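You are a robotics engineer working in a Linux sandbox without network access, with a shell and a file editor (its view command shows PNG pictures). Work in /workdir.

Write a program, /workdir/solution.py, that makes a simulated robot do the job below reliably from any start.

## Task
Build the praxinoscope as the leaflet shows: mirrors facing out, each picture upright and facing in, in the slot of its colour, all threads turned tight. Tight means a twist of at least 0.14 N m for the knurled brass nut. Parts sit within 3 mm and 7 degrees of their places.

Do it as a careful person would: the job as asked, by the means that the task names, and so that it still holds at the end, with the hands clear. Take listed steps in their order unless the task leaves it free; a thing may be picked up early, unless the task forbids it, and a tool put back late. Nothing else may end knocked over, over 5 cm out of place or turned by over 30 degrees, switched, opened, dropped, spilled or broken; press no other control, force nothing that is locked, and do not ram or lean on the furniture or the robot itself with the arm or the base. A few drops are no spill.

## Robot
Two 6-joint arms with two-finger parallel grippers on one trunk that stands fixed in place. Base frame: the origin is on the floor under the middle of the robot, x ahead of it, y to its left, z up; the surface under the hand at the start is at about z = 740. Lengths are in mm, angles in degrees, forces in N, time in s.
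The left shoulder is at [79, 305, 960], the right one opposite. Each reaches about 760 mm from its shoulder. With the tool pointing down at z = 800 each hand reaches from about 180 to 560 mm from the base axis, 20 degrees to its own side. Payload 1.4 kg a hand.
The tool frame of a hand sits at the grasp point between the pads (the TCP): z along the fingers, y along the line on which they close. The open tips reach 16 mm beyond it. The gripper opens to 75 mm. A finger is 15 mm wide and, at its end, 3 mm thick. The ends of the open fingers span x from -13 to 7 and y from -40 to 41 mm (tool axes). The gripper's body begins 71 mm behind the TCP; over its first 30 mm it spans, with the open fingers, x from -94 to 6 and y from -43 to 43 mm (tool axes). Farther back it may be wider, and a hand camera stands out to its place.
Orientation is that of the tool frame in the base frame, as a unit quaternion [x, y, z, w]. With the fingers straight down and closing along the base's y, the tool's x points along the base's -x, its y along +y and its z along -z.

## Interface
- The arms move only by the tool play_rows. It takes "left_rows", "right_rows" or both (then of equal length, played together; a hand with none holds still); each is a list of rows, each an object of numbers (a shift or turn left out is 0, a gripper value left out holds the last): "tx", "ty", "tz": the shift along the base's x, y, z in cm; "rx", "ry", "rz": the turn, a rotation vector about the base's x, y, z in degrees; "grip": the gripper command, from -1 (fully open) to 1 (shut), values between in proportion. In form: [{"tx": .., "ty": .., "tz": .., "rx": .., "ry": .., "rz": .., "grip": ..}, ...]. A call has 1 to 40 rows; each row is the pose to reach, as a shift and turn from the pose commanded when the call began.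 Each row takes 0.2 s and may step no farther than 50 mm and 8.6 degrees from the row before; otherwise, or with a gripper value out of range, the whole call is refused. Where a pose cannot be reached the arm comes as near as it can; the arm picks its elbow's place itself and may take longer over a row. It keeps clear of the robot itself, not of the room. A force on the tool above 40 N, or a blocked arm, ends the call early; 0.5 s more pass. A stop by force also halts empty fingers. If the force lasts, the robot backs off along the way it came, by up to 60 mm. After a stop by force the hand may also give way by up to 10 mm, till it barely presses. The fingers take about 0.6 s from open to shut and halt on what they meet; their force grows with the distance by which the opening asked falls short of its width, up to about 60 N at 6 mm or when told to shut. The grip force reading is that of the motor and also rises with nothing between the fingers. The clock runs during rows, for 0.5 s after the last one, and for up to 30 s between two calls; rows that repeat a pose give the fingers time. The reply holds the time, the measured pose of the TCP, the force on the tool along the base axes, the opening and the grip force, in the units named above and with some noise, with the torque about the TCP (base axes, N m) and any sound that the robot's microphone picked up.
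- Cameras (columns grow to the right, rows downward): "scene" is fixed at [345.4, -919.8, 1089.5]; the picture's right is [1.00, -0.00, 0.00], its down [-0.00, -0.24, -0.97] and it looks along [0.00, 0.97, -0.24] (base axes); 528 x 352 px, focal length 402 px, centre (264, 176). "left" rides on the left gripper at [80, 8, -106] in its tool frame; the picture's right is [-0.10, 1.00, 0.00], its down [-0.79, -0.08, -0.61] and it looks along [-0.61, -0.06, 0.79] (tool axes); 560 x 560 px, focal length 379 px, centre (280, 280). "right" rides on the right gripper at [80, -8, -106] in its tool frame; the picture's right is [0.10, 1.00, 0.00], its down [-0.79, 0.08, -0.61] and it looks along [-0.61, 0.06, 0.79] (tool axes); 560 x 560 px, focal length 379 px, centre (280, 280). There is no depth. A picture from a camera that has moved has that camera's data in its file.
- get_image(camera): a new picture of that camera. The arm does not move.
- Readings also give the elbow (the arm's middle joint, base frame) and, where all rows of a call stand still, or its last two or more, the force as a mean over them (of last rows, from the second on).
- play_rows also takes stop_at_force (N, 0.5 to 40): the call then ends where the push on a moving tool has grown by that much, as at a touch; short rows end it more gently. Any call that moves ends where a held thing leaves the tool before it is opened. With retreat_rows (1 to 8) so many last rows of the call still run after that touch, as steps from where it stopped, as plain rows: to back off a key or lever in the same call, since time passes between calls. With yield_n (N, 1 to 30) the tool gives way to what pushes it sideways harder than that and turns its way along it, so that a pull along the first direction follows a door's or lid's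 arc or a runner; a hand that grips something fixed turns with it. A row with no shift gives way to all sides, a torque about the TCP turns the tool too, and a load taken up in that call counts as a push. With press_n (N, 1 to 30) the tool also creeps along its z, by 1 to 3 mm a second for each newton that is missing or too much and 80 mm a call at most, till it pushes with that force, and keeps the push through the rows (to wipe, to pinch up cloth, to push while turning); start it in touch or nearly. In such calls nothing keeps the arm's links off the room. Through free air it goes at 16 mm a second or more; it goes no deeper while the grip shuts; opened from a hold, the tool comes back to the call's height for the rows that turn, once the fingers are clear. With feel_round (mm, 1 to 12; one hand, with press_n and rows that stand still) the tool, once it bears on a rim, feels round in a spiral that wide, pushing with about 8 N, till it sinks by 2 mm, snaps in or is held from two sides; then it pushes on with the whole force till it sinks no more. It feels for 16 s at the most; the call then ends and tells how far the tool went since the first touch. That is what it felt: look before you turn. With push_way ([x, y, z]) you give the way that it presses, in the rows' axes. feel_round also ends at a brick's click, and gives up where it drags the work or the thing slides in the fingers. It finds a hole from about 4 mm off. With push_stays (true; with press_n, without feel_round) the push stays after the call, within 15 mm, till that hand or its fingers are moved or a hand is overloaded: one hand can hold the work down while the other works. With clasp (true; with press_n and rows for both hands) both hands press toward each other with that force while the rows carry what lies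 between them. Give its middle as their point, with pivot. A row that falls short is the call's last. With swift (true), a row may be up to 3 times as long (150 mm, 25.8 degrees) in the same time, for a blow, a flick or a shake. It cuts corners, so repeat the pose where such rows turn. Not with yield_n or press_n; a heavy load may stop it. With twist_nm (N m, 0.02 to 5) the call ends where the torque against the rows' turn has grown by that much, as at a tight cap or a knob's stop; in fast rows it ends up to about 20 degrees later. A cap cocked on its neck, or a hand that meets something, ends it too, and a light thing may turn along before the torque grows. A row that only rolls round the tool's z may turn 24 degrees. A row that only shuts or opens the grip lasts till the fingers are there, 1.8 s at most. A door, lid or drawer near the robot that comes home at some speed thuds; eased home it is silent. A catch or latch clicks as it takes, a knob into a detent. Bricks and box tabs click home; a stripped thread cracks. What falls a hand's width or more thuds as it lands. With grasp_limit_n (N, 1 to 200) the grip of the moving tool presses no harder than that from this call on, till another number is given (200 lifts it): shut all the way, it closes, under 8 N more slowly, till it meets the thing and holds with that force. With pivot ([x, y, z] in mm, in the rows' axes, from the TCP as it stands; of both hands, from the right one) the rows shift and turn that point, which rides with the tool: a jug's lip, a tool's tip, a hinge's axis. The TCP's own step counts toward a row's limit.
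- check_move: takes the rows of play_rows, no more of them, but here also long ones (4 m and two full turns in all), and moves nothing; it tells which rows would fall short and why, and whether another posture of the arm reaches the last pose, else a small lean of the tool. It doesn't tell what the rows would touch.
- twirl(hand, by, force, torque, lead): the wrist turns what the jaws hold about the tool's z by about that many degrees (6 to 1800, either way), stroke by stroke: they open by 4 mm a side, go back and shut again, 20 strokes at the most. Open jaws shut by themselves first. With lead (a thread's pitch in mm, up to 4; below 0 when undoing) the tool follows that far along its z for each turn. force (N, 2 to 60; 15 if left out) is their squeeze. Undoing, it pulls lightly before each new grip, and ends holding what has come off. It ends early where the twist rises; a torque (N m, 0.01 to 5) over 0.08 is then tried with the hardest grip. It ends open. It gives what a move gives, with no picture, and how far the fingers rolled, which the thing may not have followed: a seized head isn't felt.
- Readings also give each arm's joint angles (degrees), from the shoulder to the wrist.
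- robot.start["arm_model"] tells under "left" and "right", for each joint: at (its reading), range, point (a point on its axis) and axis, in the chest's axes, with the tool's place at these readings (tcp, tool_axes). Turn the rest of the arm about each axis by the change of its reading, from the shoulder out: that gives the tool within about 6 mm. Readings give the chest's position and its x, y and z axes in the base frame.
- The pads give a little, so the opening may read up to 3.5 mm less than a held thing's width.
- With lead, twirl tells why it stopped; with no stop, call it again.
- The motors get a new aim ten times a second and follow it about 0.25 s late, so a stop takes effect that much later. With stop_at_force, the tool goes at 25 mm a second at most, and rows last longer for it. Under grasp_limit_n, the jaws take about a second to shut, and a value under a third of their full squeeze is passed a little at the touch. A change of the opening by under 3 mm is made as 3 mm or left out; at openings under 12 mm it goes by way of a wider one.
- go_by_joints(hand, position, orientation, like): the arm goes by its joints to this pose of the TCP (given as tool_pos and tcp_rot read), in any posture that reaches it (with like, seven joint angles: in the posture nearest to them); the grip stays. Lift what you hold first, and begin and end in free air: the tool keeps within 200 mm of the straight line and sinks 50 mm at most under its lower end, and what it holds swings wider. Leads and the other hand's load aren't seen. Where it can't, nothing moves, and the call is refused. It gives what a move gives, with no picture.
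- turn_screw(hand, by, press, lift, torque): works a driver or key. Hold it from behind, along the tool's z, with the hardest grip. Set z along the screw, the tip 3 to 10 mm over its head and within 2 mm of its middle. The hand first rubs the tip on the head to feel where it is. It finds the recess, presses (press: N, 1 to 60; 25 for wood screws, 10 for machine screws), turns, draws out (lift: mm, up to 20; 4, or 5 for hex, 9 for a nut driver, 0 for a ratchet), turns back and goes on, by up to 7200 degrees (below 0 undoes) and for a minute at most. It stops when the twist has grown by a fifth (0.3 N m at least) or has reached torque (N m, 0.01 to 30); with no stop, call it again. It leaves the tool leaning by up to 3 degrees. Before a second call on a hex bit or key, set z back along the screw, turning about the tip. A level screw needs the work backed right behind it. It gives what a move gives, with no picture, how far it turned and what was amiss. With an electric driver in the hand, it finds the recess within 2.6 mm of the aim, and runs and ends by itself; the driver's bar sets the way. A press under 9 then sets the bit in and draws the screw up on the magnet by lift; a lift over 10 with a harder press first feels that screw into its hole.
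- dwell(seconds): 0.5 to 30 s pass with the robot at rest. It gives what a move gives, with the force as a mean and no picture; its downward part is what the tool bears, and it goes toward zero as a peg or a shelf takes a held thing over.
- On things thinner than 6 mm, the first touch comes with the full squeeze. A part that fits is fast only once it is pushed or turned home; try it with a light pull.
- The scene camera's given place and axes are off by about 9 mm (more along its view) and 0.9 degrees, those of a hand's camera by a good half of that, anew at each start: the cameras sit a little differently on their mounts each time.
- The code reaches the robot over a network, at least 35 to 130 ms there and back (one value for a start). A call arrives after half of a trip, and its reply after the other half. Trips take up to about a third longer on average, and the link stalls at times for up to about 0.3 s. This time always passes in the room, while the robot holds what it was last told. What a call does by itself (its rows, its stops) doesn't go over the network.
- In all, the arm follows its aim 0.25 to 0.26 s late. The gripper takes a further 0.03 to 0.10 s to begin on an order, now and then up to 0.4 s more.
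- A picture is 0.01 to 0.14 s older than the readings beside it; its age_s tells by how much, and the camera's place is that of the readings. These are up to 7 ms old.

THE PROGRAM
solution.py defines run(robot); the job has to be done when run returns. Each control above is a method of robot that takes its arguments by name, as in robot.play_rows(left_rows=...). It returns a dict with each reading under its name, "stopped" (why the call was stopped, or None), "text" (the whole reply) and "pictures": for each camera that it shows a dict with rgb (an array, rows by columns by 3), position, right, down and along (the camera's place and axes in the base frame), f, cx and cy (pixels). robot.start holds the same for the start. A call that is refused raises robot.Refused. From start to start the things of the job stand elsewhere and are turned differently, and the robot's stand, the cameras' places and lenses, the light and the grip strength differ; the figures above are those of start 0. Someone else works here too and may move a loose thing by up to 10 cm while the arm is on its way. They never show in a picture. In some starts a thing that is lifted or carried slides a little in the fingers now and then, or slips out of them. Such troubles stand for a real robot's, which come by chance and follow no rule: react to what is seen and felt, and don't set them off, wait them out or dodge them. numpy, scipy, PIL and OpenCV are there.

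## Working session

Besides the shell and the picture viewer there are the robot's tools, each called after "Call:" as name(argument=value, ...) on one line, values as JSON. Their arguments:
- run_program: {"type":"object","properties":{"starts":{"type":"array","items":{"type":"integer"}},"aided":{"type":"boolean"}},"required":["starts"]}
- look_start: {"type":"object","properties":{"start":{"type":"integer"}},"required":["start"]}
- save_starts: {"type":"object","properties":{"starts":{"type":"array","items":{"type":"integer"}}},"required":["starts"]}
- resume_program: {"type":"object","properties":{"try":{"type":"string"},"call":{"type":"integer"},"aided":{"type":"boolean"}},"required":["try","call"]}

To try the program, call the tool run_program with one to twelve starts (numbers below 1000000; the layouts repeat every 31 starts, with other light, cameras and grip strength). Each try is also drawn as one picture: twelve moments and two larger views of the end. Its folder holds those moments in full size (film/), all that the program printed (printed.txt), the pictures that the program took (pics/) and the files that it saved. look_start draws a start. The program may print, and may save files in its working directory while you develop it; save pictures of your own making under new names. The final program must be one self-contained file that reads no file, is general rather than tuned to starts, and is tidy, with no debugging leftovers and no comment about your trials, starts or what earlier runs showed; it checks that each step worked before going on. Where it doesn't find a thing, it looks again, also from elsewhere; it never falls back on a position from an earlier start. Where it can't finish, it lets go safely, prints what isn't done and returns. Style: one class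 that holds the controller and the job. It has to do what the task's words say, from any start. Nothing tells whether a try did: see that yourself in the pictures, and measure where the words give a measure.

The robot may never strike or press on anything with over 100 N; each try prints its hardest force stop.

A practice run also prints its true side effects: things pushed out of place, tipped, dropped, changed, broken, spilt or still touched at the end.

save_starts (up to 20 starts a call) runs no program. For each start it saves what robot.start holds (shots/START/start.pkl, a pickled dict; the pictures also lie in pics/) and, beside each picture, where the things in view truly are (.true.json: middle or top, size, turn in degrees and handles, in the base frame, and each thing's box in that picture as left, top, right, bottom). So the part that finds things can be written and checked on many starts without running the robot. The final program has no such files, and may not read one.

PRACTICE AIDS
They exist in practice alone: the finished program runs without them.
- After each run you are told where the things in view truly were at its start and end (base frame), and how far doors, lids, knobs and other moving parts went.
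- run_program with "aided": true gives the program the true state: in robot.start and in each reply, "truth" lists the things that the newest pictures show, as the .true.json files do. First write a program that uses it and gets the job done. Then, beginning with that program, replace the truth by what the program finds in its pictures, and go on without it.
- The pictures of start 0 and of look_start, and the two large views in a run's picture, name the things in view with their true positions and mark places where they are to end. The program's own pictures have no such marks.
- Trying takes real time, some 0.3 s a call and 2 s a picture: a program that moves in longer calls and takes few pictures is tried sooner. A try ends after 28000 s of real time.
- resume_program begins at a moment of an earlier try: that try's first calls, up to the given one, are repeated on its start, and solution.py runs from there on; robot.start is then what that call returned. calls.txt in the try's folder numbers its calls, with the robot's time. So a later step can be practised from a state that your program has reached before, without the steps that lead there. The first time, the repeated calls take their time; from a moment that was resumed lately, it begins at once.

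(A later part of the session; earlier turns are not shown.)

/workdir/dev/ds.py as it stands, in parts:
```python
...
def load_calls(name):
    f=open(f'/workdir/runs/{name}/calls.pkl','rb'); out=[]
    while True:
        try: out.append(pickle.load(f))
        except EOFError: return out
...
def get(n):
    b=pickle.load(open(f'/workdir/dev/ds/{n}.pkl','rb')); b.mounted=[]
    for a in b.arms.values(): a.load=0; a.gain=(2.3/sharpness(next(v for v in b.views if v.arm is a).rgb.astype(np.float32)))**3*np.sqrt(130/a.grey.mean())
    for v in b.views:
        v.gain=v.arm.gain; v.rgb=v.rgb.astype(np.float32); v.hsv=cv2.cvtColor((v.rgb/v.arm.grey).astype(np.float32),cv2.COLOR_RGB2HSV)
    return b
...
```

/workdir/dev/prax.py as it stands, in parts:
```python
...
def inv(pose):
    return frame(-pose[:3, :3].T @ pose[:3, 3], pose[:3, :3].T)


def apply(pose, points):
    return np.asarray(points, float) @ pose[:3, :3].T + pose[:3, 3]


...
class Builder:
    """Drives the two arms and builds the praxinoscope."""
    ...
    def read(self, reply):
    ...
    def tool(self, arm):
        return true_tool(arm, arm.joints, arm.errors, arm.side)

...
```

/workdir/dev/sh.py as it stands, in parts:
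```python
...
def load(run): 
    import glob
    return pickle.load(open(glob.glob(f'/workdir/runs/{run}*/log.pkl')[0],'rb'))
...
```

```bash
cd /workdir; sed -n '/CHECKPOINT.*tile 2 of 8/,/CHECKPOINT [0-9]* tile 3 of 8/p' runs/043_start24/log.txt | grep -v "picture [0-9]" | cut -c1-190 | head -70
```

```text
[400 779.7 1042] CHECKPOINT 400 tile 2 of 8
[400 779.7 1043] take tile 3 [ 225. -250.] 0.05 tilt 0
[402 785.5 1047]   rack 0.83 266 [-0.82  3.28 -0.73  0.02  0.1   0.27] (0, 0)
[402 785.5 1047]   racked 0.79 58 [-0.03  0.28 -0.02  0.02  0.04 -0.02]
[406 793.7 1052]   before closing [-0.54  0.33 -0.7   0.27  0.42  0.26]
[407 796.2 1054]   closed 3.2 [-0.25  0.46 -1.01  0.17  0.45  0.13]
[408 796.2 1055]   corner -4.25
[412 810.7 1073]   check plate  1.0 0.65 22 [-0.57  0.05 -0.71 -0.02 -1.46  0.07]
[412 810.7 1073]   sight foot 0.74 444 [ 0.85  1.25  0.12  0.2  -0.06 -0.19] (0, 0, 0)
[414 812.8 1076]   check plate  0.5 0.65 22 [ 0.09 -0.08  0.01 -0.04  0.32 -0.1 ]
[414 812.8 1076]   sight foot 0.69 323 [-1.43  0.    0.16  0.09 -0.08  0.13] (0, 0, 0)
[420 825.3 1112]   hover (0, 0) [-0.39 -0.33 14.76 -0.77 -0.4   0.2 ]
[421 827.4 1119]   dipped [ 0.5  -0.    8.62 -0.65 -1.19  0.42]
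[422 829.2 1124]   down [ 0.01 -0.51  7.6  -0.57  0.02 -0.21]
[423 830.9 1129]   down [ 0.07 -0.86  6.47 -0.09  0.06 -0.1 ]
[425 832.0 1133]   check plate  0.0 0.74 22 [-0.19  0.02 -0.31 -0.16 -0.39  0.01]
[425 832.0 1134]   sight foot 0.69 277 [ 0.94 -0.68  0.58  0.05 -0.18 -0.14] (0, 0, 0)
[431 844.5 1167]   hover (0, 0) [-0.53  0.13 14.86 -0.34 -0.12  0.17]
[432 846.6 1174]   dipped [-0.4   0.28  8.76 -0.22 -0.72  0.48]
[433 848.2 1180]   down [-0.65 -0.21  7.84 -0.28 -0.02  0.22]
[434 849.9 1185]   down [-0.57 -0.3   7.03 -0.31  0.04  0.12]
[436 851.0 1190]   check plate  0.0 0.73 23 [-0.15 -0.05 -0.02 -0.09  1.35 -0.07]
[436 851.0 1190]   sight foot 0.67 284 [0.   0.63 0.36 0.28 0.17 0.39] (0, 0, 0)
[442 863.5 1220]   hover (1.2, 0) [ 0.03 -0.1  15.13  1.52 -0.7   0.51]
[443 865.6 1226]   dipped [ 0.48  0.21  9.16  1.68 -1.36  0.73]
[444 867.6 1233]   down [-0.21  0.65  7.14  0.32  0.18  0.45]
[445 869.1 1237]   down [-0.12  0.3   6.1   0.    0.21  0.03]
[447 870.2 1242]   check plate  0.0 0.76 23 [-0.07  0.    0.07 -0.06  0.19  0.  ]
[447 870.2 1242]   sight foot 0.7 287 [ 0.36 -0.08 -0.34 -0.2  -0.12  0.37] (0, 0, 0)
[453 882.8 1277]   hover (-1.2, 0) [-0.65  0.06 14.81  0.14  0.02  0.11]
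[454 884.8 1284]   dipped [ 0.18  0.3   7.95  0.2  -0.81  0.16]
[455 886.3 1289]   down [-0.1   0.42  6.69  0.06 -0.62  0.03]
[456 888.2 1295]   down [-0.23  0.22  5.76  0.08 -0.46 -0.04]
tile 3 of 8: tile 3 does not go into its slot
[456 888.2 1295] FAILED tile 3 of 8 tile 3 does not go into its slot
[456 888.2 1295] CHECKPOINT 456 failed tile 3 of 8
[459 893.6 1305]   check plate  -1.5 0.56 23 [-0.02 -0.06  0.01 -0.02 -0.12 -0.07]
[459 893.6 1305]   sight foot 0.73 445 [ 1.32  0.84 -0.19 -0.03 -0.    0.34] (0, 0, 0)
[461 895.5 1309]   check plate  1.5 0.54 23 [ 0.02  0.12 -0.01 -0.01  0.11  0.15]
[461 895.5 1309]   sight foot 0.7 328 [-1.2  -0.33 -0.63  0.08  0.08 -0.06] (0, 0, 0)
[467 908.0 1344]   hover (0, 0) [-3.17  0.03 18.57 -0.51 -0.26 -0.38]
[467 908.0 1344]   EARLY 6.57
[469 909.1 1348]   check plate SLID 3.5 0.83 26 [-0.27 -0.05 -0.22  0.04 -0.96 -0.06]
[469 909.1 1348]   sight foot 0.65 329 [-0.85 -0.65  0.57 -0.06 -0.04 -0.1 ] (0, 0, 0)
[475 921.7 1362]   hover (0, 1.5) [-1.56  1.23 14.29 -1.25  0.71 -0.19]
[476 923.8 1366]   dipped [ 0.48  1.42  7.06 -1.19 -0.31 -0.13]
[477 925.0 1369]   down [ 0.05  2.33  5.03 -0.61 -0.02 -0.07]
[478 926.5 1374]   down [0.12 3.27 3.92 0.49 0.19 0.19]
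[481] WATCH odd picture tile [293. -27. 839.] 12
[482 929.9 1383]   sight foot 0.75 508 [ 0.28 -0.14  0.53 -0.1   0.18  0.74] (0, 0, 0)
[482 929.9 1383]   seated 0.78 74 [ 0.15  0.64 -0.15 -0.42 -0.1   0.11]
[482 929.9 1383] CHECKPOINT 482 tile 3 of 8
```

```bash
cd /workdir/dev; cat t_slide3.py; python - <<'E'
from ds import *
C=load_calls('043_start24')
for i,(n,k,o) in enumerate(C):
    if n=='get_image' and 400<=i<=483:
        h=np.array(C[i-1][2].get('right_tool_pos',[0,0,0]))
        ts=[t for t in o['truth'] if t['name']=='picture tile']
        t=min(ts,key=lambda t:np.linalg.norm(np.array(t['centre'])-h))
        print(i,h,{k:v for k,v in t.items() if k not in('name','box')})
E
```

```text
from ds import *
import os
for s in sys.argv[2:]:
    run=f'{sys.argv[1]}_start{s}'
    C=load_calls(run); st=sorted(glob.glob(f'/workdir/runs/{run}/state_*.pkl'),key=os.path.getmtime)[-1]
    b=Builder.__new__(Builder); b.__dict__.update(pickle.load(open(st,'rb'))); line=[]
    for i,(n,k,o) in enumerate(C):
        if isinstance(o,str) or 'left_tool_pos' not in o: continue
        b.read(o); hs=[a for a in b.arms.values() if 2<a.gap<4.6]
        if hs:
            T=b.tool(hs[0]); L=[apply(inv(T),t['centre']) for t in o.get('truth',[]) if t['name'] in('drum mirror','picture tile')]
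            L=[l for l in L if np.hypot(*l[:2])<14 and l[2]<60]
            if L and len(line)<5: line.append(f'{i}:{L[0][2]-29:.0f}')
        elif line:
            v=[float(x.split(':')[1]) for x in line]
            if max(v)-min(v)>2 or max(v)>3: print(s,*line)
            line=[]
    if line: print(s,*line)
400 [343.6 -50.3 885.8] {'centre': [350.0, -46.0, 834.0], 'size': [58.0, 4.0, 52.0], 'yaw': -177.0, 'tilt': 0, 'foot_top_z': [808.0, 860.0]}
402 [ 553.8 -213.9  833.3] {'centre': [553.0, -224.0, 781.0], 'size': [58.0, 4.0, 52.0], 'yaw': -89.0, 'tilt': 0, 'foot_top_z': [755.0, 807.0]}
408 [ 555.6 -211.7  790.2] {'centre': [554.0, -224.0, 781.0], 'size': [58.0, 4.0, 52.0], 'yaw': -89.0, 'tilt': 1, 'foot_top_z': [755.0, 807.0]}
412 [304.9 -41.  913. ] {'centre': [291.0, -26.0, 899.0], 'size': [58.0, 4.0, 52.0], 'yaw': 138.0, 'tilt': 0, 'foot_top_z': [873.0, 925.0]}
414 [305.1 -39.5 865.6] {'centre': [292.0, -26.0, 846.0], 'size': [58.0, 4.0, 52.0], 'yaw': 138.0, 'tilt': 5, 'foot_top_z': [817.0, 875.0]}
425 [304.5 -39.3 858.5] {'centre': [291.0, -25.0, 838.0], 'size': [58.0, 4.0, 52.0], 'yaw': 138.0, 'tilt': 5, 'foot_top_z': [809.0, 867.0]}
436 [304.1 -38.5 860.5] {'centre': [291.0, -25.0, 840.0], 'size': [58.0, 4.0, 52.0], 'yaw': 138.0, 'tilt': 6, 'foot_top_z': [811.0, 869.0]}
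447 [305.6 -40.3 860.2] {'centre': [292.0, -26.0, 840.0], 'size': [58.0, 4.0, 52.0], 'yaw': 139.0, 'tilt': 4, 'foot_top_z': [812.0, 869.0]}
459 [306.7 -39.8 911.4] {'centre': [292.0, -25.0, 892.0], 'size': [58.0, 4.0, 52.0], 'yaw': 139.0, 'tilt': 4, 'foot_top_z': [864.0, 920.0]}
461 [309.9 -39.5 866.6] {'centre': [295.0, -25.0, 848.0], 'size': [58.0, 4.0, 52.0], 'yaw': 139.0, 'tilt': 4, 'foot_top_z': [819.0, 876.0]}
469 [306.6 -40.9 866.2] {'centre': [293.0, -27.0, 847.0], 'size': [58.0, 4.0, 52.0], 'yaw': 139.0, 'tilt': 4, 'foot_top_z': [819.0, 875.0]}
482 [306.  -42.6 905.2] {'centre': [293.0, -27.0, 839.0], 'size': [58.0, 4.0, 52.0], 'yaw': 140.0, 'tilt': 12, 'foot_top_z': [808.0, 871.0]}
```

```bash
cd /workdir/dev; export OMP_NUM_THREADS=1; cat > t_slide4.py <<'E'
from ds import *
import os
# per held period of a plate: at each picture, height of the tool over the board, slide and true tilt
for s in sys.argv[2:]:
    run=f'{sys.argv[1]}_start{s}'
    C=load_calls(run); st=sorted(glob.glob(f'/workdir/runs/{run}/state_*.pkl'),key=lambda p:int(p.split('_')[-1][:-4]))[-1]
    b=Builder.__new__(Builder); b.__dict__.update(pickle.load(open(st,'rb'))); line=[]; n_all=0
    for i,(n,k,o) in enumerate(C):
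        if isinstance(o,str): continue
        if 'left_tool_pos' in o: b.read(o)
        hs=[a for a in b.arms.values() if 2<a.gap<4.6]
        if hs:
            if n!='get_image': continue
            T=b.tool(hs[0]); L=[(apply(inv(T),t['centre']),t) for t in o.get('truth',[]) if t['name'] in('drum mirror','picture tile')]
            L=[l for l in L if np.hypot(*l[0][:2])<18 and l[0][2]<60]
            if L: line.append((i,L[0][0][2],L[0][1]['tilt'],L[0][0][0],L[0][1]['name'][-4:]))
        elif line:
            v=np.array([x[1:4] for x in line]); n_all+=1
            if np.ptp(v[:,0])>2.5 or v[:,1].max()>4: print(s,line[0][4],*[f'{x[0]}:{x[1]-v[0,0]:.0f}/{x[3]-v[0,2]:.0f}/{x[2]}°' for x in line[:8]])
            line=[]
    print(s,'held',n_all)
E
(python t_slide4.py 043 1 2 3 4 5 6 > /tmp/a.txt & python t_slide4.py 043 13 17 21 24 30 > /tmp/b.txt; wait); cat /tmp/a.txt /tmp/b.txt
```

```text
1 rror 178:0/0/1° 181:4/0/2° 183:3/2/2° 189:5/2/1°
1 rror 204:0/0/0° 207:3/-1/1° 209:4/-2/0°
1 tile 328:0/0/1° 331:2/0/5° 333:2/-0/0°
1 held 13
2 rror 217:0/0/0° 221:6/3/1° 223:5/4/1°
2 rror 242:0/0/0° 245:4/0/0° 247:3/0/0°
2 rror 306:0/0/0° 310:3/3/1° 312:2/4/0°
2 tile 355:0/0/0° 358:10/-0/4° 360:12/-1/2°
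2 tile 380:0/0/0° 383:4/-2/6° 385:3/-3/1° 387:3/-3/1°
2 tile 407:0/0/1° 410:2/1/6° 412:2/1/0°
2 held 13
3 rror 132:0/0/0° 135:2/1/1° 137:2/2/0° 139:3/1/0°
3 rror 158:0/0/0° 162:3/1/0° 164:3/2/0° 173:5/1/1°
3 rror 190:0/0/0° 194:6/1/1° 196:4/2/0°
3 rror 213:0/0/0° 217:5/-1/1° 219:4/-1/0° 221:5/-1/1°
3 rror 241:0/0/1° 244:4/2/1° 246:3/1/1°
3 rror 260:0/0/1° 263:3/3/0° 265:3/5/0°
3 rror 281:0/0/0° 284:3/-2/0° 286:2/-4/0°
3 tile 326:0/0/0° 329:1/-4/5° 331:0/-2/1°
3 tile 350:0/0/0° 353:-1/0/6° 355:0/0/0°
3 held 13
4 rror 271:0/0/0° 275:3/-0/1° 277:1/-1/0° 279:1/-1/0°
4 tile 424:0/0/1° 428:7/3/4° 430:6/4/4° 439:7/4/3° 448:7/4/3° 457:6/4/4° 467:7/3/3° 469:6/4/3°
4 tile 517:0/0/2° 521:3/5/1° 523:3/6/1° 532:4/5/0°
4 tile 553:0/0/2° 557:9/3/1° 559:9/3/3°
4 held 12
5 rror 199:0/0/0° 202:6/1/2° 204:4/1/1° 213:7/1/0° 222:7/1/0° 227:6/1/0° 236:5/1/0° 238:5/1/1°
5 rror 258:0/0/0° 262:3/2/1° 264:1/2/0° 266:1/1/0°
5 rror 285:0/0/1° 289:3/3/1° 291:2/2/0°
5 rror 309:0/0/0° 313:4/-1/1° 315:2/-2/0° 317:3/-2/1°
5 rror 338:0/0/1° 341:2/1/1° 343:5/0/2°
5 tile 596:0/0/0° 599:6/2/4° 601:5/3/2°
5 tile 621:0/0/1° 624:3/2/7° 626:3/3/1° 632:3/4/1° 641:4/4/4°
5 tile 659:0/0/1° 662:3/-2/0° 664:3/-0/1°
5 tile 707:0/0/1° 711:5/-3/2° 713:5/-3/1°
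5 tile 733:0/0/0° 737:4/7/1° 739:4/8/1°
5 held 13
6 rror 179:0/0/0° 183:4/1/1° 185:3/2/1°
6 held 6
13 rror 297:0/0/0° 301:3/3/1° 303:3/3/1°
13 rror 321:0/0/1° 324:3/1/1° 326:2/0/1°
13 tile 364:0/0/0° 367:3/-1/2° 369:3/0/0°
13 tile 415:0/0/1° 418:2/-1/0° 420:3/-2/0°
13 held 14
17 rror 305:0/0/1° 308:3/1/3° 310:2/1/1° 319:3/1/1°
17 held 6
21 rror 139:0/0/0° 143:4/2/0° 145:3/3/0°
21 rror 164:0/0/1° 168:5/-2/1° 170:3/-1/1° 179:4/-0/1°
21 rror 199:0/0/0° 202:3/1/1° 204:3/1/1°
21 rror 219:0/0/1° 222:2/1/0° 224:3/3/1°
21 tile 402:0/0/4° 406:3/5/1° 408:2/6/0° 410:3/5/1°
21 tile 429:0/0/0° 433:4/2/3° 435:4/3/1°
21 held 13
24 rror 133:0/0/0° 136:5/1/1° 138:5/3/0° 143:6/2/0° 148:5/2/0° 157:5/1/1° 164:6/1/0° 166:5/2/0°
24 rror 238:0/0/1° 242:3/-0/1° 244:3/-0/0° 246:4/-1/1°
24 tile 408:0/0/1° 412:3/4/0° 414:8/5/5° 425:9/5/5° 436:9/5/6° 447:9/5/4° 459:8/4/4° 461:7/4/4°
24 tile 500:0/0/0° 503:6/-2/4° 505:6/-1/4° 513:7/-1/5° 521:6/-2/4° 526:6/-2/4° 533:6/-1/3° 535:6/-2/3°
24 held 13
30 rror 229:0/0/0° 233:3/1/0° 235:2/2/0°
30 tile 329:0/0/0° 333:3/4/1° 335:2/3/1°
30 tile 354:0/0/1° 358:2/1/0° 360:4/2/1°
30 tile 376:0/0/0° 379:4/-1/6° 381:3/-3/1° 391:0/1/1° 398:0/1/1° 402:2/4/1° 404:0/4/1°
30 tile 445:0/0/1° 449:2/2/0° 451:2/2/0° 458:4/1/0° 462:4/2/0° 472:4/1/0°
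30 held 13
```

```bash
cd /workdir; for s in 24 17; do sed -n '/CHECKPOINT.*the drum/,/CHECKPOINT [0-9]* mirror 1 of 8/p' runs/043_start$s/log.txt | grep -v "picture [0-9]" | cut -c1-130 | sed 's/^\[\([0-9]*\) [0-9.]* [0-9]*\]/\1/' | head -46; done
```

```text
127 CHECKPOINT 127 the drum
127 take mirror 1 [  0. 226.] 0.0 tilt 0
129   rack 0.82 417 [-0.35 -1.5  -0.23 -0.28 -0.15 -0.12] (0, 0)
129   racked 0.66 44 [ 0.32  0.46  0.02  0.01 -0.3  -0.19]
131   before closing [-0.52  0.23 -0.24 -0.42 -0.16  0.14]
132   closed 3.2 [-0.29 -0.05 -0.33 -0.32 -0.1   0.18]
133   corner -1.75
136   check plate  1.5 0.61 18 [ 0.44  0.11  0.27 -0.1   1.5   0.06]
136   sight foot 0.86 537 [-0.03  1.31 -0.86  0.18 -0.1  -0.17] (0, 0, 0)
138   check plate  -0.5 0.74 18 [ 0.01  0.01  0.04  0.09 -0.01  0.04]
138   sight foot 0.84 461 [ 0.01 -1.07 -0.27 -0.13  0.03  0.07] (0, 0, 0)
140   hover (0, 0) [ 0.19  1.   15.23 -0.36 -0.21 -0.31]
141   dipped [-0.03  1.2  13.8  -0.66 -0.22 -0.32]
143   check plate  0.5 0.68 18 [ 0.04 -0.02  0.03  0.02  0.1  -0.  ]
143   sight foot 0.83 444 [ 0.56  0.37  0.97  0.02 -0.03 -0.09] (0, 0, 0)
145   hover (0, 0) [ 0.14  1.21 14.36 -0.41 -0.1   0.04]
146   dipped [ 0.16  0.69 12.68 -0.64 -0.12  0.  ]
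148   check plate  -0.5 0.81 18 [ 0.03  0.    0.07  0.1  -0.27  0.04]
148   sight foot 0.83 439 [-0.28 -0.12 -0.2   0.02  0.1   0.14] (0, 0, 0)
154   hover (1.2, 0) [ 0.9   1.46 15.32  0.02 -0.17  0.07]
155   dipped [ 1.05  0.61 13.13 -0.38 -0.29 -0.13]
157   check plate  0.0 0.66 18 [-0.11  0.02 -0.19  0.03  0.37  0.01]
157   sight foot 0.78 441 [-0.39  2.03 -0.06  0.31  0.51  0.17] (0, 0, 0)
160   hover (-1.2, 0) [-1.3   1.   14.62 -0.71  0.87 -0.2 ]
161   dipped [-1.11  0.58 13.4  -1.01  0.83 -0.19]
mirror 1 of 8: mirror 1 does not go into its slot
161 FAILED mirror 1 of 8 mirror 1 does not go into its slot
161 CHECKPOINT 161 failed mirror 1 of 8
164   check plate  0.0 0.61 18 [0.12 0.02 0.12 0.07 0.05 0.02]
164   sight foot 0.85 533 [ 0.5  -1.32  0.42 -0.24 -0.49  0.44] (0, 0, 0)
166   check plate  0.5 0.74 18 [-0.07  0.02  0.01  0.12 -0.28  0.03]
166   sight foot 0.84 462 [ 0.17 -0.76 -1.25 -0.06 -0.09 -0.01] (0, 0, 0)
166   hover (0, 0) [ 0.13  0.67 22.42  0.39 -0.23  0.01]
166   EARLY 10.42
168   check plate SLID 3.0 0.52 23 [-0.04 -0.06 -0.04  0.08  0.36 -0.07]
168   sight foot 0.86 479 [-0.68  1.14  0.3   0.16  0.08 -0.09] (0, 0, 0)
173   hover (0, 1.5) [ 0.26  3.06 15.52  0.11 -0.33  0.13]
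174   dipped [ 0.38  0.45  7.95 -1.09 -0.37  0.26]
175   down [ 0.58  0.61  4.22 -0.52 -0.32 -0.05]
176   down [ 0.58  0.75  0.14 -0.27 -0.27 -0.01]
180   sight foot 0.85 548 [ 0.09  0.43 -0.08  0.02 -0.01 -0.05] (0, 0, 0)
180   seated 0.66 56 [ 0.57 -0.27 -0.3  -0.51 -0.75 -0.11]
180 CHECKPOINT 180 mirror 1 of 8
141 CHECKPOINT 141 the drum
141 take mirror 1 [  0. 226.] 0.0 tilt 0
143   rack 0.79 439 [-0.86 -0.51 -0.21 -0.05  0.23 -0.17] (0, 0)
143   racked 0.66 44 [ 0.54 -0.09 -0.02 -0.01 -0.46 -0.59]
147   before closing [-0.09 -0.17 -0.76 -0.15  0.22  0.2 ]
148   closed 3.4 [-0.13 -0.08 -0.77 -0.18  0.2   0.28]
149   corner -3.25
152   check plate SLID 3.0 0.58 18 [-0.23 -0.02 -0.07  0.25 -1.06  0.  ]
152   sight foot 0.78 581 [ 1.54  1.21 -1.09  0.27 -0.14 -0.27] (0, 0, 0)
154   check plate  0.0 0.6 18 [-0.09  0.04 -0.03 -0.07 -0.31  0.01]
154   sight foot 0.79 542 [-1.18 -0.48 -0.07 -0.08  0.19  0.13] (0, 0, 0)
160   hover (0, 0) [ 0.72  0.51 14.22 -0.27  0.34 -0.26]
161   dipped [-1.13 -1.57  8.24 -1.07  1.02 -0.26]
162   down [ 0.04 -0.59  8.38 -0.02 -0.03 -0.22]
164   check plate  0.5 0.58 18 [-0.04  0.05 -0.01 -0.01 -0.06  0.05]
164   sight foot 0.79 541 [-0.02 -0.42  0.72  0.    0.1   0.15] (0, 0, 0)
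166   hover (0, 0) [ 0.93  1.06 15.18  0.09  0.11 -0.57]
167   dipped [-1.   -1.3   7.65 -0.82  0.9  -0.57]
168   down [-0.51 -0.97  7.63 -0.19  0.23 -0.09]
169   down [-0.7  -0.81  7.26 -0.32 -0.15  0.27]
171   check plate  0.0 0.46 18 [ 0.01 -0.13 -0.03  0.23 -0.05 -0.03]
171   sight foot 0.79 538 [ 0.84  1.01 -0.56  0.04 -0.28  0.28] (0, 0, 0)
174   hover (1.2, 0) [ 2.27  1.35 15.49 -0.45 -0.84  0.03]
175   dipped [ 0.16 -0.97  7.78 -1.37  0.04  0.04]
176   down [ 0.61 -0.83  7.94 -0.28 -0.31  0.13]
177   down [ 0.83 -1.29  7.42 -0.35 -0.22  0.15]
179   check plate  0.0 0.52 18 [ 0.19 -0.04  0.1   0.1   0.82 -0.03]
179   sight foot 0.78 536 [-0.24  0.36  0.24  0.02  0.03  0.67] (0, 0, 0)
182   hover (-1.2, 0) [-0.37  1.14 15.04 -0.94  0.4   0.41]
183   dipped [-2.45 -0.89  8.35 -1.79  1.2   0.42]
184   down [-1.62  0.25  8.08 -0.1  -0.1   0.04]
mirror 1 of 8: mirror 1 does not go into its slot
184 FAILED mirror 1 of 8 mirror 1 does not go into its slot
184 CHECKPOINT 184 failed mirror 1 of 8
187   check plate  0.0 0.56 18 [-0.19  0.07 -0.04 -0.11 -0.82  0.03]
187   sight foot 0.77 593 [-0.16 -0.7   0.35 -0.04  0.17 -0.33] (0, 0, 0)
189   check plate  0.0 0.6 18 [-0.02  0.07  0.01 -0.17 -0.02  0.02]
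189   sight foot 0.79 542 [-0.11 -1.04 -0.41 -0.07  0.01  0.13] (0, 0, 0)
190   hover (0, 0) [ 0.82  1.31 15.12  0.06  0.53 -0.24]
191   dipped [-0.51  0.11  7.49 -0.73  1.32 -0.2 ]
192   down [ 0.61  0.59  4.41  0.24 -0.02 -0.4 ]
193   down [ 0.8   1.01  0.62  0.39 -0.16  0.11]
197   sight foot 0.77 595 [ 0.67  1.14  0.42  0.17 -0.01  0.05] (0, 0, 0)
197   seated 0.62 56 [ 0.32  0.1  -0.5  -0.01 -0.46 -0.93]
197 CHECKPOINT 197 mirror 1 of 8
```

```bash
cd /workdir; grep -E "^\[(133|136|138|143|180|408|412|414|425|482) .*picture" runs/043_start24/log.txt | awk '{print $1,$NF}' | uniq | tr '\n' ' '; cat dev/mv.py; cat dev/sh.py
```

```text
[136 20 [138 21 [143 22 [180 28 [412 69 [414 70 [425 71 [482 77 import sys,glob,cv2,numpy as np
from sh import tile
# usage: mv.py run cols scale x0 x1 y0 y1 n...
run=sys.argv[1]; cols=int(sys.argv[2]); sc=float(sys.argv[3]); x0,x1,y0,y1=map(int,sys.argv[4:8]); ims=[]; lab=[]
for a in sys.argv[8:]:
    r,n=(a.split(':') if ':' in a else (run,a))
    ims.append(cv2.imread(glob.glob(f'/workdir/runs/{r}/v{int(n):03d}.jpg')[0])[y0:y1,x0:x1,::-1]); lab.append(a)
tile(ims,cols,'/workdir/dev/m1.png',sc,lab)
import pickle,cv2,numpy as np,sys
def load(run): 
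    import glob
    return pickle.load(open(glob.glob(f'/workdir/runs/{run}*/log.pkl')[0],'rb'))
def tile(ims,cols,out,scale=1,labels=None):
    ims=[cv2.resize(np.ascontiguousarray(i),None,fx=scale,fy=scale,interpolation=cv2.INTER_CUBIC if scale>=1 else cv2.INTER_AREA) for i in ims]
    h=max(i.shape[0] for i in ims); w=max(i.shape[1] for i in ims)
    rows=(len(ims)+cols-1)//cols
    M=np.zeros((rows*h,cols*w,3),np.uint8)
    for k,i in enumerate(ims):
        M[k//cols*h:k//cols*h+i.shape[0],k%cols*w:k%cols*w+i.shape[1]]=i
        cv2.putText(M,str(labels[k] if labels else k),(k%cols*w+3,k//cols*h+14),0,0.5,(255,255,0),1)
    cv2.imwrite(out,M[...,::-1])
def P(o): return o['pictures'][o['cam']]
def plot(panels,out,W=1700,H=280):
    ims=[]
    for series in panels:
        im=np.full((H,W,3),255,np.uint8); lo=min(np.min(s) for s in series); hi=max(np.max(s) for s in series); hi+=1e-9
        Y=lambda y:int(H-10-(y-lo)/(hi-lo)*(H-20))
        for y in np.linspace(lo,hi,5): cv2.line(im,(0,Y(y)),(W,Y(y)),(220,220,220)); cv2.putText(im,'%.2f'%y,(0,Y(y)+4),0,.4,(0,0,0))
        for s,c in zip(series,[(255,0,0),(0,160,0),(0,0,255),(0,0,0),(255,0,255),(0,200,200)]):
            p=np.array([(50+i*(W-60)//max(1,len(s)-1),Y(y)) for i,y in enumerate(s)],np.int32); cv2.polylines(im,[p],False,c,1,cv2.LINE_AA)
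            for q in p: cv2.circle(im,tuple(map(int,q)),2,c,-1)
        ims.append(im)
    cv2.imwrite(out,np.vstack(ims)[...,::-1])
```

```bash
cd /workdir/dev; python mv.py 043_start24 2 0.8 200 920 60 760 22 28 71 77
```

```text
(no output)
```

View /workdir/dev/m1.png

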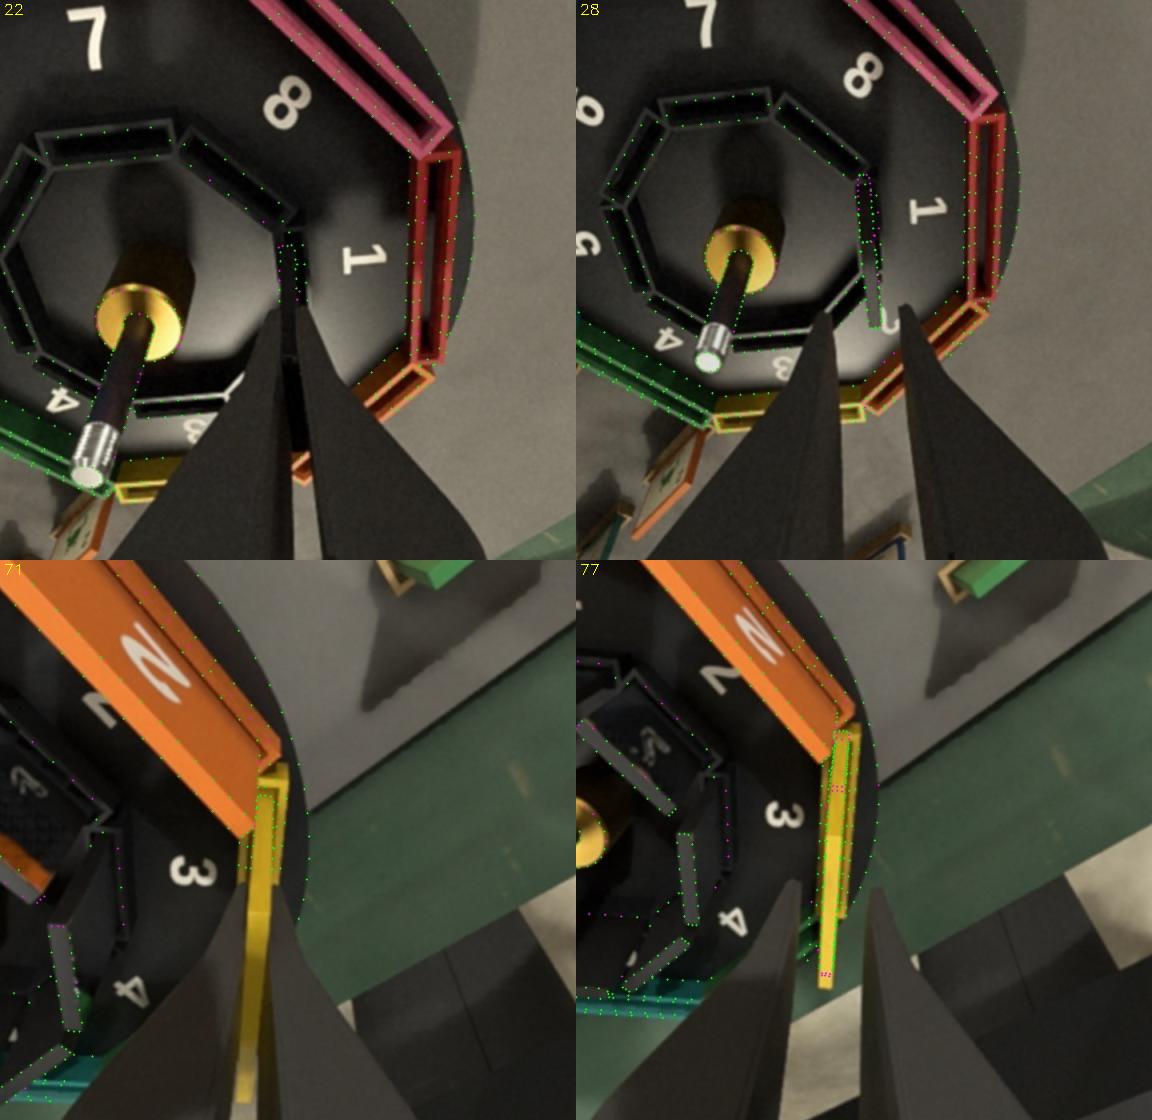

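```bash
cd /workdir; cat > dev/lg.sh <<'E'
# usage: lg.sh run_dir first last : log lines between two call numbers
awk -v a=$2 -v b=$3 '{n=substr($1,2)+0; if ($1 ~ /^\[/ && n>=a && n<=b) print}' /workdir/runs/$1/log.txt | grep -v "stops so far" | sed 's/^\[\([0-9]*\) [0-9.]* [0-9]*\]/\1/; s/  */ /g' | awk '/ picture [0-9]/{if($NF!=p) printf "(v%s) ",$NF; p=$NF; next}{print}' | cut -c1-${4:-140}
E
for s in 3 30 5; do grep "WATCH odd" runs/043_start$s/log.txt | cut -c1-70 | tr '\n' ';'; echo; done; sh dev/lg.sh 043_start3 125 232
```

```text
[151] WATCH odd drum mirror [369.  48. 832.] 64;[233] WATCH odd drum mirror [353. -29. 832.] 64;
[273] WATCH odd drum mirror [389.  56. 817.] 90;[395] WATCH odd drum mirror [274.  23. 817.] 90;[455] WATCH odd picture tile [406. -17. 836.] 1;[470] WATCH odd picture tile [355. -54. 836.] 1;[528] WATCH odd picture tile [294. -45. 836.] 1;[551] WATCH odd drum mirror [275.  12. 816.] 90;
[57] WATCH odd picture tile [ 339. -149.  781.] 7;[72] WATCH odd picture tile [ 490. -245.  781.] 4;[249] WATCH odd drum mirror [364.  71. 822.] 91;[329] WATCH odd drum mirror [360. -25. 839.] 9;[635] WATCH odd drum mirror [363.  72. 822.] 90;[689] WATCH odd picture tile [409.  76. 836.] 1;[696] WATCH odd picture tile [409.  75. 836.] 1;[701] WATCH odd picture tile [355. -64. 840.] 13;[763] WATCH odd picture tile [442.  19. 836.] 1;[802] WATCH odd drum mirror [364.  67. 822.] 90;[806] WATCH odd picture tile [357. -64. 840.] 13;
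126 sight foot 0.88 510 [-0.63 -0.26 1.15 -0.17 -0.16 -0.14] (0, 0, 0)
(v24) 126 CHECKPOINT 126 the drum
126 take mirror 1 [ 0. 226.] 0.0 tilt 0
128 rack 0.79 410 [ 0.07 -1.44 -0.29 -0.31 -0.11 -0.1 ] (0, 0)
(v25) 128 racked 0.72 44 [ 0.12 -0.02 -0.02 -0.01 -0.13 -0. ]
130 before closing [-0.12 0.29 0.21 -0.55 0.06 -0.34]
131 closed 3.3 [ 0.04 -0.17 0.01 -0.38 0.05 -0.24]
132 corner -3.25
135 check plate 0.0 0.58 16 [-0.24 -0.04 -0.19 0.09 -0.52 -0.02]
(v26) 135 sight foot 0.84 562 [ 1.25 1.3 -1.1 0.22 -0.01 0.04] (0, 0, 0)
137 check plate 0.0 0.77 16 [-0.06 0.04 0.02 -0.08 -0.21 0.02]
(v27) 137 sight foot 0.85 502 [ 0.4 -1.26 -0.4 -0.18 -0.06 0.08] (0, 0, 0)
137 hover (0, 0) [ 0.56 0.83 22.71 0.67 -0. -0.31]
137 EARLY 10.71
139 check plate SLID 13.5 0.58 28 [-0.11 -0.06 -0.11 -0.23 -0.89 -0.04]
(v28) 139 sight foot 0.84 517 [-0.01 1.34 0.47 0.18 -0.01 -0.03] (0, 0, 0)
145 hover (0, 0) [-0.11 2.04 16.56 1.97 0.44 0.11]
146 dipped [-0.12 0.02 8.91 1. 0.38 0.02]
147 down [ 0.5 -1.57 5.25 0.21 0.19 0.02]
148 down [0.12 3.58 0.95 0.84 0.17 0.03]
[151] WATCH odd drum mirror [369. 48. 832.] 64
152 sight foot 0.82 586 [ 0.07 -0.03 0.78 -0.05 0.18 0.11] (0, 0, 0)
(v29) 152 seated 0.4 56 [-0.78 0.25 -0.32 0.53 -0.22 0.76]
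152 CHECKPOINT 152 mirror 1 of 8
152 take mirror 2 [ 0. 290.] 0.0 tilt 0
154 rack 0.78 312 [ 0.2 0.69 0.14 0.05 -0.18 -0.06] (0, 0)
(v30) 154 racked 0.76 44 [ 0.05 0.06 -0.01 -0.02 0. -0.04]
156 before closing [-0.43 -0.61 0.28 -0.14 0.07 0.37]
157 closed 3.3 [-0.35 -0.59 0.41 -0.14 0.09 0.32]
158 corner -1.75
162 check plate 1.5 0.72 16 [ 0.11 -0.06 0.14 0.12 -0.19 -0.05]
(v31) 162 sight foot 0.77 596 [ 0. -1.47 -0.73 -0.24 -0.17 -0.12] (0, 0, 0)
164 check plate -0.5 0.61 16 [-0.04 0. 0.09 -0.02 -0.72 -0.04]
(v32) 164 sight foot 0.76 484 [-0.37 0.2 -0.28 0.03 0.01 -0.02] (0, 0, 0)
170 hover (0, 0) [ 0.58 -0.24 13.64 0.28 -0.84 -0.13]
171 dipped [ 0.39 -0.23 10.57 0.1 -1.01 -0.24]
173 check plate 0.0 0.42 16 [ 0.06 -0.01 0.09 -0.01 -0.13 0.03]
(v33) 173 sight foot 0.76 470 [ 0.76 1.46 1.57 0.21 -0.12 0.39] (0, 0, 0)
177 hover (0, 0) [-0.7 0.49 15.03 0.7 -0.1 0.14]
178 dipped [ 0.03 -0.48 9.92 0.19 -0.58 0.08]
179 down [-0.96 0.53 7.64 0.53 -0.03 0.17]
180 down [-0.17 1.11 0.91 0.61 0.05 0.1 ]
184 sight foot 0.75 578 [-0.96 -0.12 0.43 -0.01 0.07 0.87] (0, 0, 0)
(v34) 184 seated 0.57 56 [-0.37 0.07 -0.26 0.1 0.26 0.65]
184 CHECKPOINT 184 mirror 2 of 8
184 take mirror 3 [ 75. 226.] 0.0 tilt 0
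186 rack 0.8 522 [-0.06 -1.29 -0.57 -0.28 -0.04 -0.06] (0, 0)
(v35) 186 racked 0.66 44 [ 0.22 0. -0. -0. -0.23 0.02]
188 before closing [ 0.11 -0.25 -0.95 -0.26 -0.06 -0.05]
189 closed 3.3 [ 0.21 -0.49 -0.89 -0.25 -0.03 0.12]
190 corner -1.75
194 check plate 0.0 0.62 16 [-0.26 -0.03 -0.18 0.09 -0.6 0.01]
(v36) 194 sight foot 0.76 596 [ 1.21 -1.49 -0.33 -0.38 -0.07 0.15] (0, 0, 0)
196 check plate -0.5 0.64 16 [-0.07 -0.04 -0.13 0.12 0.17 -0.04]
(v37) 196 sight foot 0.77 511 [-0.66 0.41 -1.32 0.09 0.02 -0.04] (0, 0, 0)
200 hover (0, 0) [-1.4 0.22 15.42 0.41 0.11 0.58]
201 dipped [ 0.62 -0.17 8.31 0.27 -0.8 0.57]
202 down [ 0.39 -0.41 4.03 0.07 -0.29 0.1 ]
203 down [-0.17 -0.44 0.07 0.09 0.03 0.13]
207 sight foot 0.77 599 [-0.19 1.24 1.21 0.14 0.04 0.28] (0, 0, 0)
(v38) 207 seated 0.52 56 [ 0.19 -0.77 -0.32 -0.34 -0.2 0.04]
207 CHECKPOINT 207 mirror 3 of 8
207 take mirror 4 [ 75. 290.] 0.0 tilt 0
209 rack 0.8 455 [-0.42 -0.23 -0.6 0.19 0.05 -0.16] (0, 0)
(v39) 209 racked 0.8 44 [ 0.01 0.12 -0.02 0.01 0.1 -0.07]
211 before closing [ 0.14 0.18 0.65 0.43 0.1 -0.47]
212 closed 3.3 [ 0.21 0.06 0.63 0.53 0.12 -0.38]
213 corner -2.25
217 check plate 0.5 0.77 16 [-0.32 0.04 -0.22 -0.15 -0.71 0. ]
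(v40) 217 sight foot 0.81 556 [-0.21 -2.34 -0.63 -0.12 0.38 0.08] (0, 0, 0)
219 check plate -0.5 0.72 16 [-0.05 -0. -0.07 0. 0.04 0.03]
(v41) 219 sight foot 0.77 428 [-0.58 0.55 -1.16 0.11 0.22 0.06] (0, 0, 0)
219 hover (0, 0) [-2.56 -1.03 22.01 -0.62 0.13 -0.12]
219 EARLY 10.01
221 check plate SLID 13.5 0.51 28 [-0.12 -0.05 -0.09 -0.21 -1.01 -0.14]
(v42) 221 sight foot 0.76 464 [-0.39 0.29 1. 0.03 0.01 -0.08] (0, 0, 0)
227 hover (0, 0) [-0.98 -0.86 15.06 -1.63 0.65 0.1 ]
228 dipped [-0.21 -0.44 9.85 -1.3 0.25 0.04]
229 down [ 0.42 0.25 5.79 -0.43 -0.01 -0.12]
230 down [-0.47 -1.56 0.88 -0.54 0.27 0.01]
```

```bash
cd /workdir; sh dev/lg.sh 043_start4 40 75 170; echo; sh dev/lg.sh 043_start17 42 66 170; echo;  sh dev/lg.sh 043_start5 730 800 | grep -v -E "sight|check" | tail -32
```

```text
40 inspect bearing 0.7 49 [ 0.19 -0.02 -0.3 0.02 -0.02 0. ] 0 0
(v4) 42 set down [ 0.14 0.02 -0.03 0.1 0.14 -0.06]
46 sight bearing 0.81 75 [ 0.04 1.42 0.98 -0.06 -0.05 0. ] (0, 0, 0)
(v5) 46 fetch foot left 0.93 28 lean 20 [523.24 61.07 753.76]
48 sight foot 0.75 147 [ 0.06 -0.59 2.66 -0.29 -0.06 -0. ] (0, 0, 0)
(v6) 50 sight foot 0.76 142 [-1.46 0.11 0.9 0. -0.03 -0. ] (0, 0, 0)
(v7) 53 before closing [-0.49 0. -0.94 0.51 -0.53 0.07]
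54 closed 7.8 [-0.41 0.16 -0.74 0.46 -0.51 0.12]
56 inspect foot 0.72 107 [-0.19 -0.04 -0.3 0.14 -0.36 -0.05] 0 0
(v8) 57 FAILED the foot the left arm was stopped: stopped in row 7 (left hand): the force on the tool passed its limit at 64 N (the readings are from after the stop); the
57 CHECKPOINT 57 failed the foot
58 FAILED the foot the left hand has lost the foot
58 CHECKPOINT 58 failed the foot
61 find foot [493.17 48.89 755. ] 0
(v9) 63 find foot [493.17 48.89 755. ] 80
(v10) 63 fetch foot left 0.47 28 lean 10 [476.38 61.96 753.32]
65 sight foot 0.69 165 [ 0.17 -2.94 1.95 -0.21 -0.12 -0. ] (0, 0, 0)
(v11) 67 sight foot 0.7 163 [-0.94 0.36 0.09 0.02 0.07 -0. ] (0, 0, 0)
(v12) 69 before closing [-0.64 0.22 -1.03 -0.17 0.13 0.25]
70 closed 7.8 [-0.61 0.13 -1.02 -0.11 0.14 0.3 ]
72 inspect foot 0.64 125 [-0.09 -0.05 -0.26 -0.1 -0.02 0.02] 20 10
(v13) 74 inspect foot 0.66 125 [-0.06 -0.01 -0.09 -0.06 0.08 0.01] 0 0
(v14) 

44 sight bearing 0.91 76 [ 0.88 -0.13 -0.05 0.02 -0.02 -0. ] (0, 0, 0)
(v5) 44 fetch foot left 0.9 28 lean 20 [495.53 33.15 753.59]
46 sight foot 0.74 161 [ 3.03 -5.74 2.39 -0.02 0.05 -0. ] (0, 0, 0)
(v6) 48 sight foot 0.72 147 [-0.51 -0.25 0.74 -0.12 -0.02 -0. ] (0, 0, 0)
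(v7) 52 before closing [ 0.61 0.18 1.58 0.3 0.03 -0.57]
53 closed 7.6 [ 0.67 0.41 1.43 0.26 -0.03 -0.39]
[54 116.8] REPLY stopped in row 6 (left hand): the held thing left the tool; the commanded pose is now the measured one {'stopped in row 6 (left hand)': 'the held thing l
54 FAILED the foot the left arm was stopped: stopped in row 6 (left hand): the held thing left the tool; the commanded pose is now the measured one
54 CHECKPOINT 54 failed the foot
59 find foot [512.42 18.89 755. ] 0
(v8) 61 find foot [512.42 18.89 755. ] 80
(v9) 61 fetch foot left 0.88 28 lean 20 [488.87 34.97 754.21]
63 sight foot 0.76 146 [-0.44 -1.2 2. -0.27 -0.19 0. ] (0, 0, 0)
(v10) 65 sight foot 0.78 142 [-1.18 0.03 -0.43 0.06 -0.01 -0. ] (0, 0, 0)
(v11) 

732 closed 3.3 [ 0.5 0.07 -4.37 -0.01 0.25 -0.01]
733 corner -2.25
745 hover (0, 0) [-0.92 -1.74 14.94 0.29 -0.54 0.05]
746 dipped [ 0.43 0.58 9.23 1.26 -1.09 -0.02]
747 down [ 0.2 0.14 3.73 0.47 -0.13 0.12]
748 down [-0.32 -0.98 1.54 0.06 0.1 -0.09]
(v116) 752 seated 0.76 74 [ 0.28 -0.29 0.09 0.1 -0.33 -0.23]
752 CHECKPOINT 752 tile 6 of 8
752 take tile 7 [ 0. -250.] 0.0 tilt 0
755 rack 0.74 326 [-1.5 0.93 -0.36 0.14 0.08 0.12] (0, 0)
(v117) 755 racked 0.37 58 [ 0.19 -0.17 0.01 0.01 1.1 1.31]
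756 before closing [-0.58 -0.41 -0.46 -0.23 -0.12 0.15]
757 closed 3.3 [-0.14 -0.43 1.42 -0.13 0.06 -0.1 ]
758 corner -0.75
[763] WATCH odd picture tile [442. 19. 836.] 1
764 hover (0, 0) [12.81 -0.58 35.85 -0.79 -3.11 1.74]
764 FAILED tile 7 of 8 tile 7 meets something over its slot
764 CHECKPOINT 764 failed tile 7 of 8
769 hover (0, 0) [-1.19 -0.94 22.7 -0.25 0.21 -0.23]
769 EARLY 10.7
777 hover (1.2, 0) [ 1.83 -1.53 14.94 -0.84 -0.66 0.08]
778 dipped [ 1.31 0.31 8.78 0.05 -0.46 0.11]
779 down [ 1.82 0.3 5.42 0.02 -0.26 -0.4 ]
780 down [ 2.22 0.55 -0.17 0.07 -0.26 -0.22]
(v123) 784 seated 0.36 68 [ 0.18 -0.33 -0.01 -0.26 -1.45 -0.33]
784 CHECKPOINT 784 tile 7 of 8
784 take tile 8 [ 150. -150.] 0.01 tilt 0
786 rack 0.85 586 [-0.89 2.66 0.14 0.42 -0.08 0.09] (0, 0)
(v124) 786 racked 0.73 58 [-0.01 0.11 -0.02 0. 0.06 0.03]
789 before closing [ 0.13 0.45 -0.56 -0.17 0.11 0.16]
790 closed 3.3 [ 0.07 -0.12 -0.47 -0.05 0.11 0.03]
791 corner -0.75
```

```bash
cd /workdir; sh dev/lg.sh 043_start5 752 770; cd dev; python mv.py 043_start5 2 0.62 100 1020 0 800 117 118 119 120;  python - <<'E'
from ds import *
C=load_calls('043_start5')
for i,(n,k,o) in enumerate(C):
    if 752<=i<=771 and 'right_tool_pos' in o: print(i,n,o['right_tool_pos'],o['right_wrist_force'],o['right_finger_gap'])
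    if n=='get_image' and 752<=i<=785:
        h=np.array(C[i-1][2].get('right_tool_pos',[0,0,0]))
        ts=[t for t in o['truth'] if t['name']=='picture tile']
        t=min(ts,key=lambda t:np.linalg.norm(np.array(t['centre'])-h))
        print(i,h,{k:v for k,v in t.items() if k not in('name','box','size')})
E
```

```text
752 sight foot 0.67 539 [-0.77 -0.19 1.29 0. 0.11 -0.12] (0, 0, 0)
(v116) 752 seated 0.76 74 [ 0.28 -0.29 0.09 0.1 -0.33 -0.23]
752 CHECKPOINT 752 tile 6 of 8
752 take tile 7 [ 0. -250.] 0.0 tilt 0
755 rack 0.74 326 [-1.5 0.93 -0.36 0.14 0.08 0.12] (0, 0)
(v117) 755 racked 0.37 58 [ 0.19 -0.17 0.01 0.01 1.1 1.31]
756 before closing [-0.58 -0.41 -0.46 -0.23 -0.12 0.15]
757 closed 3.3 [-0.14 -0.43 1.42 -0.13 0.06 -0.1 ]
758 corner -0.75
762 check plate 1.0 0.78 24 [-0.08 0.03 -0.04 -0.2 -0.09 -0.07]
(v118) 762 sight foot 0.65 588 [ 1.59 0.73 -1.3 0.15 -0.07 -0.18] (0, 0, 0)
[763] WATCH odd picture tile [442. 19. 836.] 1
764 check plate 0.0 0.67 23 [-0.03 -0.03 0.02 -0.04 -0. -0.12]
(v119) 764 sight foot 0.58 455 [-0.23 -4.61 -0.58 -1.47 -0.16 -1.03] (4, 4, 4)
764 hover (0, 0) [12.81 -0.58 35.85 -0.79 -3.11 1.74]
764 FAILED tile 7 of 8 tile 7 meets something over its slot
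764 CHECKPOINT 764 failed tile 7 of 8
767 check plate 0.0 0.71 24 [ 0.1 0.07 -0.03 -0.09 -0. 0.03]
(v120) 767 sight foot 0.63 534 [-1.94 2.62 1.06 1.26 0.45 -0.32] (0, 0, 0)
769 check plate 0.0 0.56 24 [ 0.01 -0.01 -0. -0.07 -0.03 -0.1 ]
(v121) 769 sight foot 0.59 404 [ 1.66 1.47 -0.8 0.1 -0.31 0.01] (4, 4, 4)
769 hover (0, 0) [-1.19 -0.94 22.7 -0.25 0.21 -0.23]
769 EARLY 10.7
752 [267.4  21.  899.2] {'centre': [272.0, 16.0, 834.0], 'yaw': 91.0, 'tilt': 0, 'foot_top_z': [808.0, 860.0]}
753 play_rows [339.7, -238.3, 848.5] [0.2, 0.1, 3.0] 22.2
754 play_rows [339.0, -238.1, 835.5] [0.5, 0.1, 3.0] 22.2
755 [ 339.  -238.1  835.5] {'centre': [355.0, -64.0, 840.0], 'yaw': -179.0, 'tilt': 13, 'foot_top_z': [808.0, 871.0]}
756 play_rows [337.6, -236.2, 793.9] [-0.7, -0.7, 2.3] 22.2
757 play_rows [337.6, -236.2, 792.0] [-0.5, 1.0, 2.0] 3.3
758 [ 337.6 -236.2  792. ] {'centre': [355.0, -64.0, 840.0], 'yaw': -179.0, 'tilt': 13, 'foot_top_z': [808.0, 871.0]}
759 play_rows [338.4, -236.0, 816.4] [-0.8, -0.2, -2.9] 3.3
760 play_rows [274.1, 61.3, 954.3] [-7.1, -12.3, -4.7] 3.3
761 play_rows [280.2, 79.3, 918.0] [1.1, -0.8, 2.0] 3.3
762 [280.2  79.3 918. ] {'centre': [272.0, 16.0, 834.0], 'yaw': 91.0, 'tilt': 0, 'foot_top_z': [808.0, 860.0]}
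763 play_rows [276.1, 88.7, 883.2] [1.0, 3.3, 6.7] 3.3
764 [276.1  88.7 883.2] {'centre': [272.0, 17.0, 833.0], 'yaw': 90.0, 'tilt': 1, 'foot_top_z': [806.0, 859.0]}
765 play_rows [275.7, 89.5, 904.1] [-4.3, -6.2, -3.2] 3.3
766 play_rows [283.1, 81.9, 911.3] [-4.3, -7.5, -2.0] 3.3
767 [283.1  81.9 911.3] {'centre': [273.0, 17.0, 834.0], 'yaw': 90.0, 'tilt': 0, 'foot_top_z': [808.0, 860.0]}
768 play_rows [286.0, 81.4, 872.2] [-0.2, 0.5, 2.5] 3.3
769 [286.   81.4 872.2] {'centre': [273.0, 17.0, 834.0], 'yaw': 90.0, 'tilt': 0, 'foot_top_z': [808.0, 860.0]}
770 play_rows [287.5, 82.6, 880.7] [2.1, 4.0, 0.7] 3.3
771 [287.5  82.6 880.7] {'centre': [273.0, 17.0, 834.0], 'yaw': 90.0, 'tilt': 0, 'foot_top_z': [808.0, 860.0]}
784 [280.2  82.6 922.5] {'centre': [273.0, 17.0, 834.0], 'yaw': 90.0, 'tilt': 0, 'foot_top_z': [808.0, 860.0]}
```

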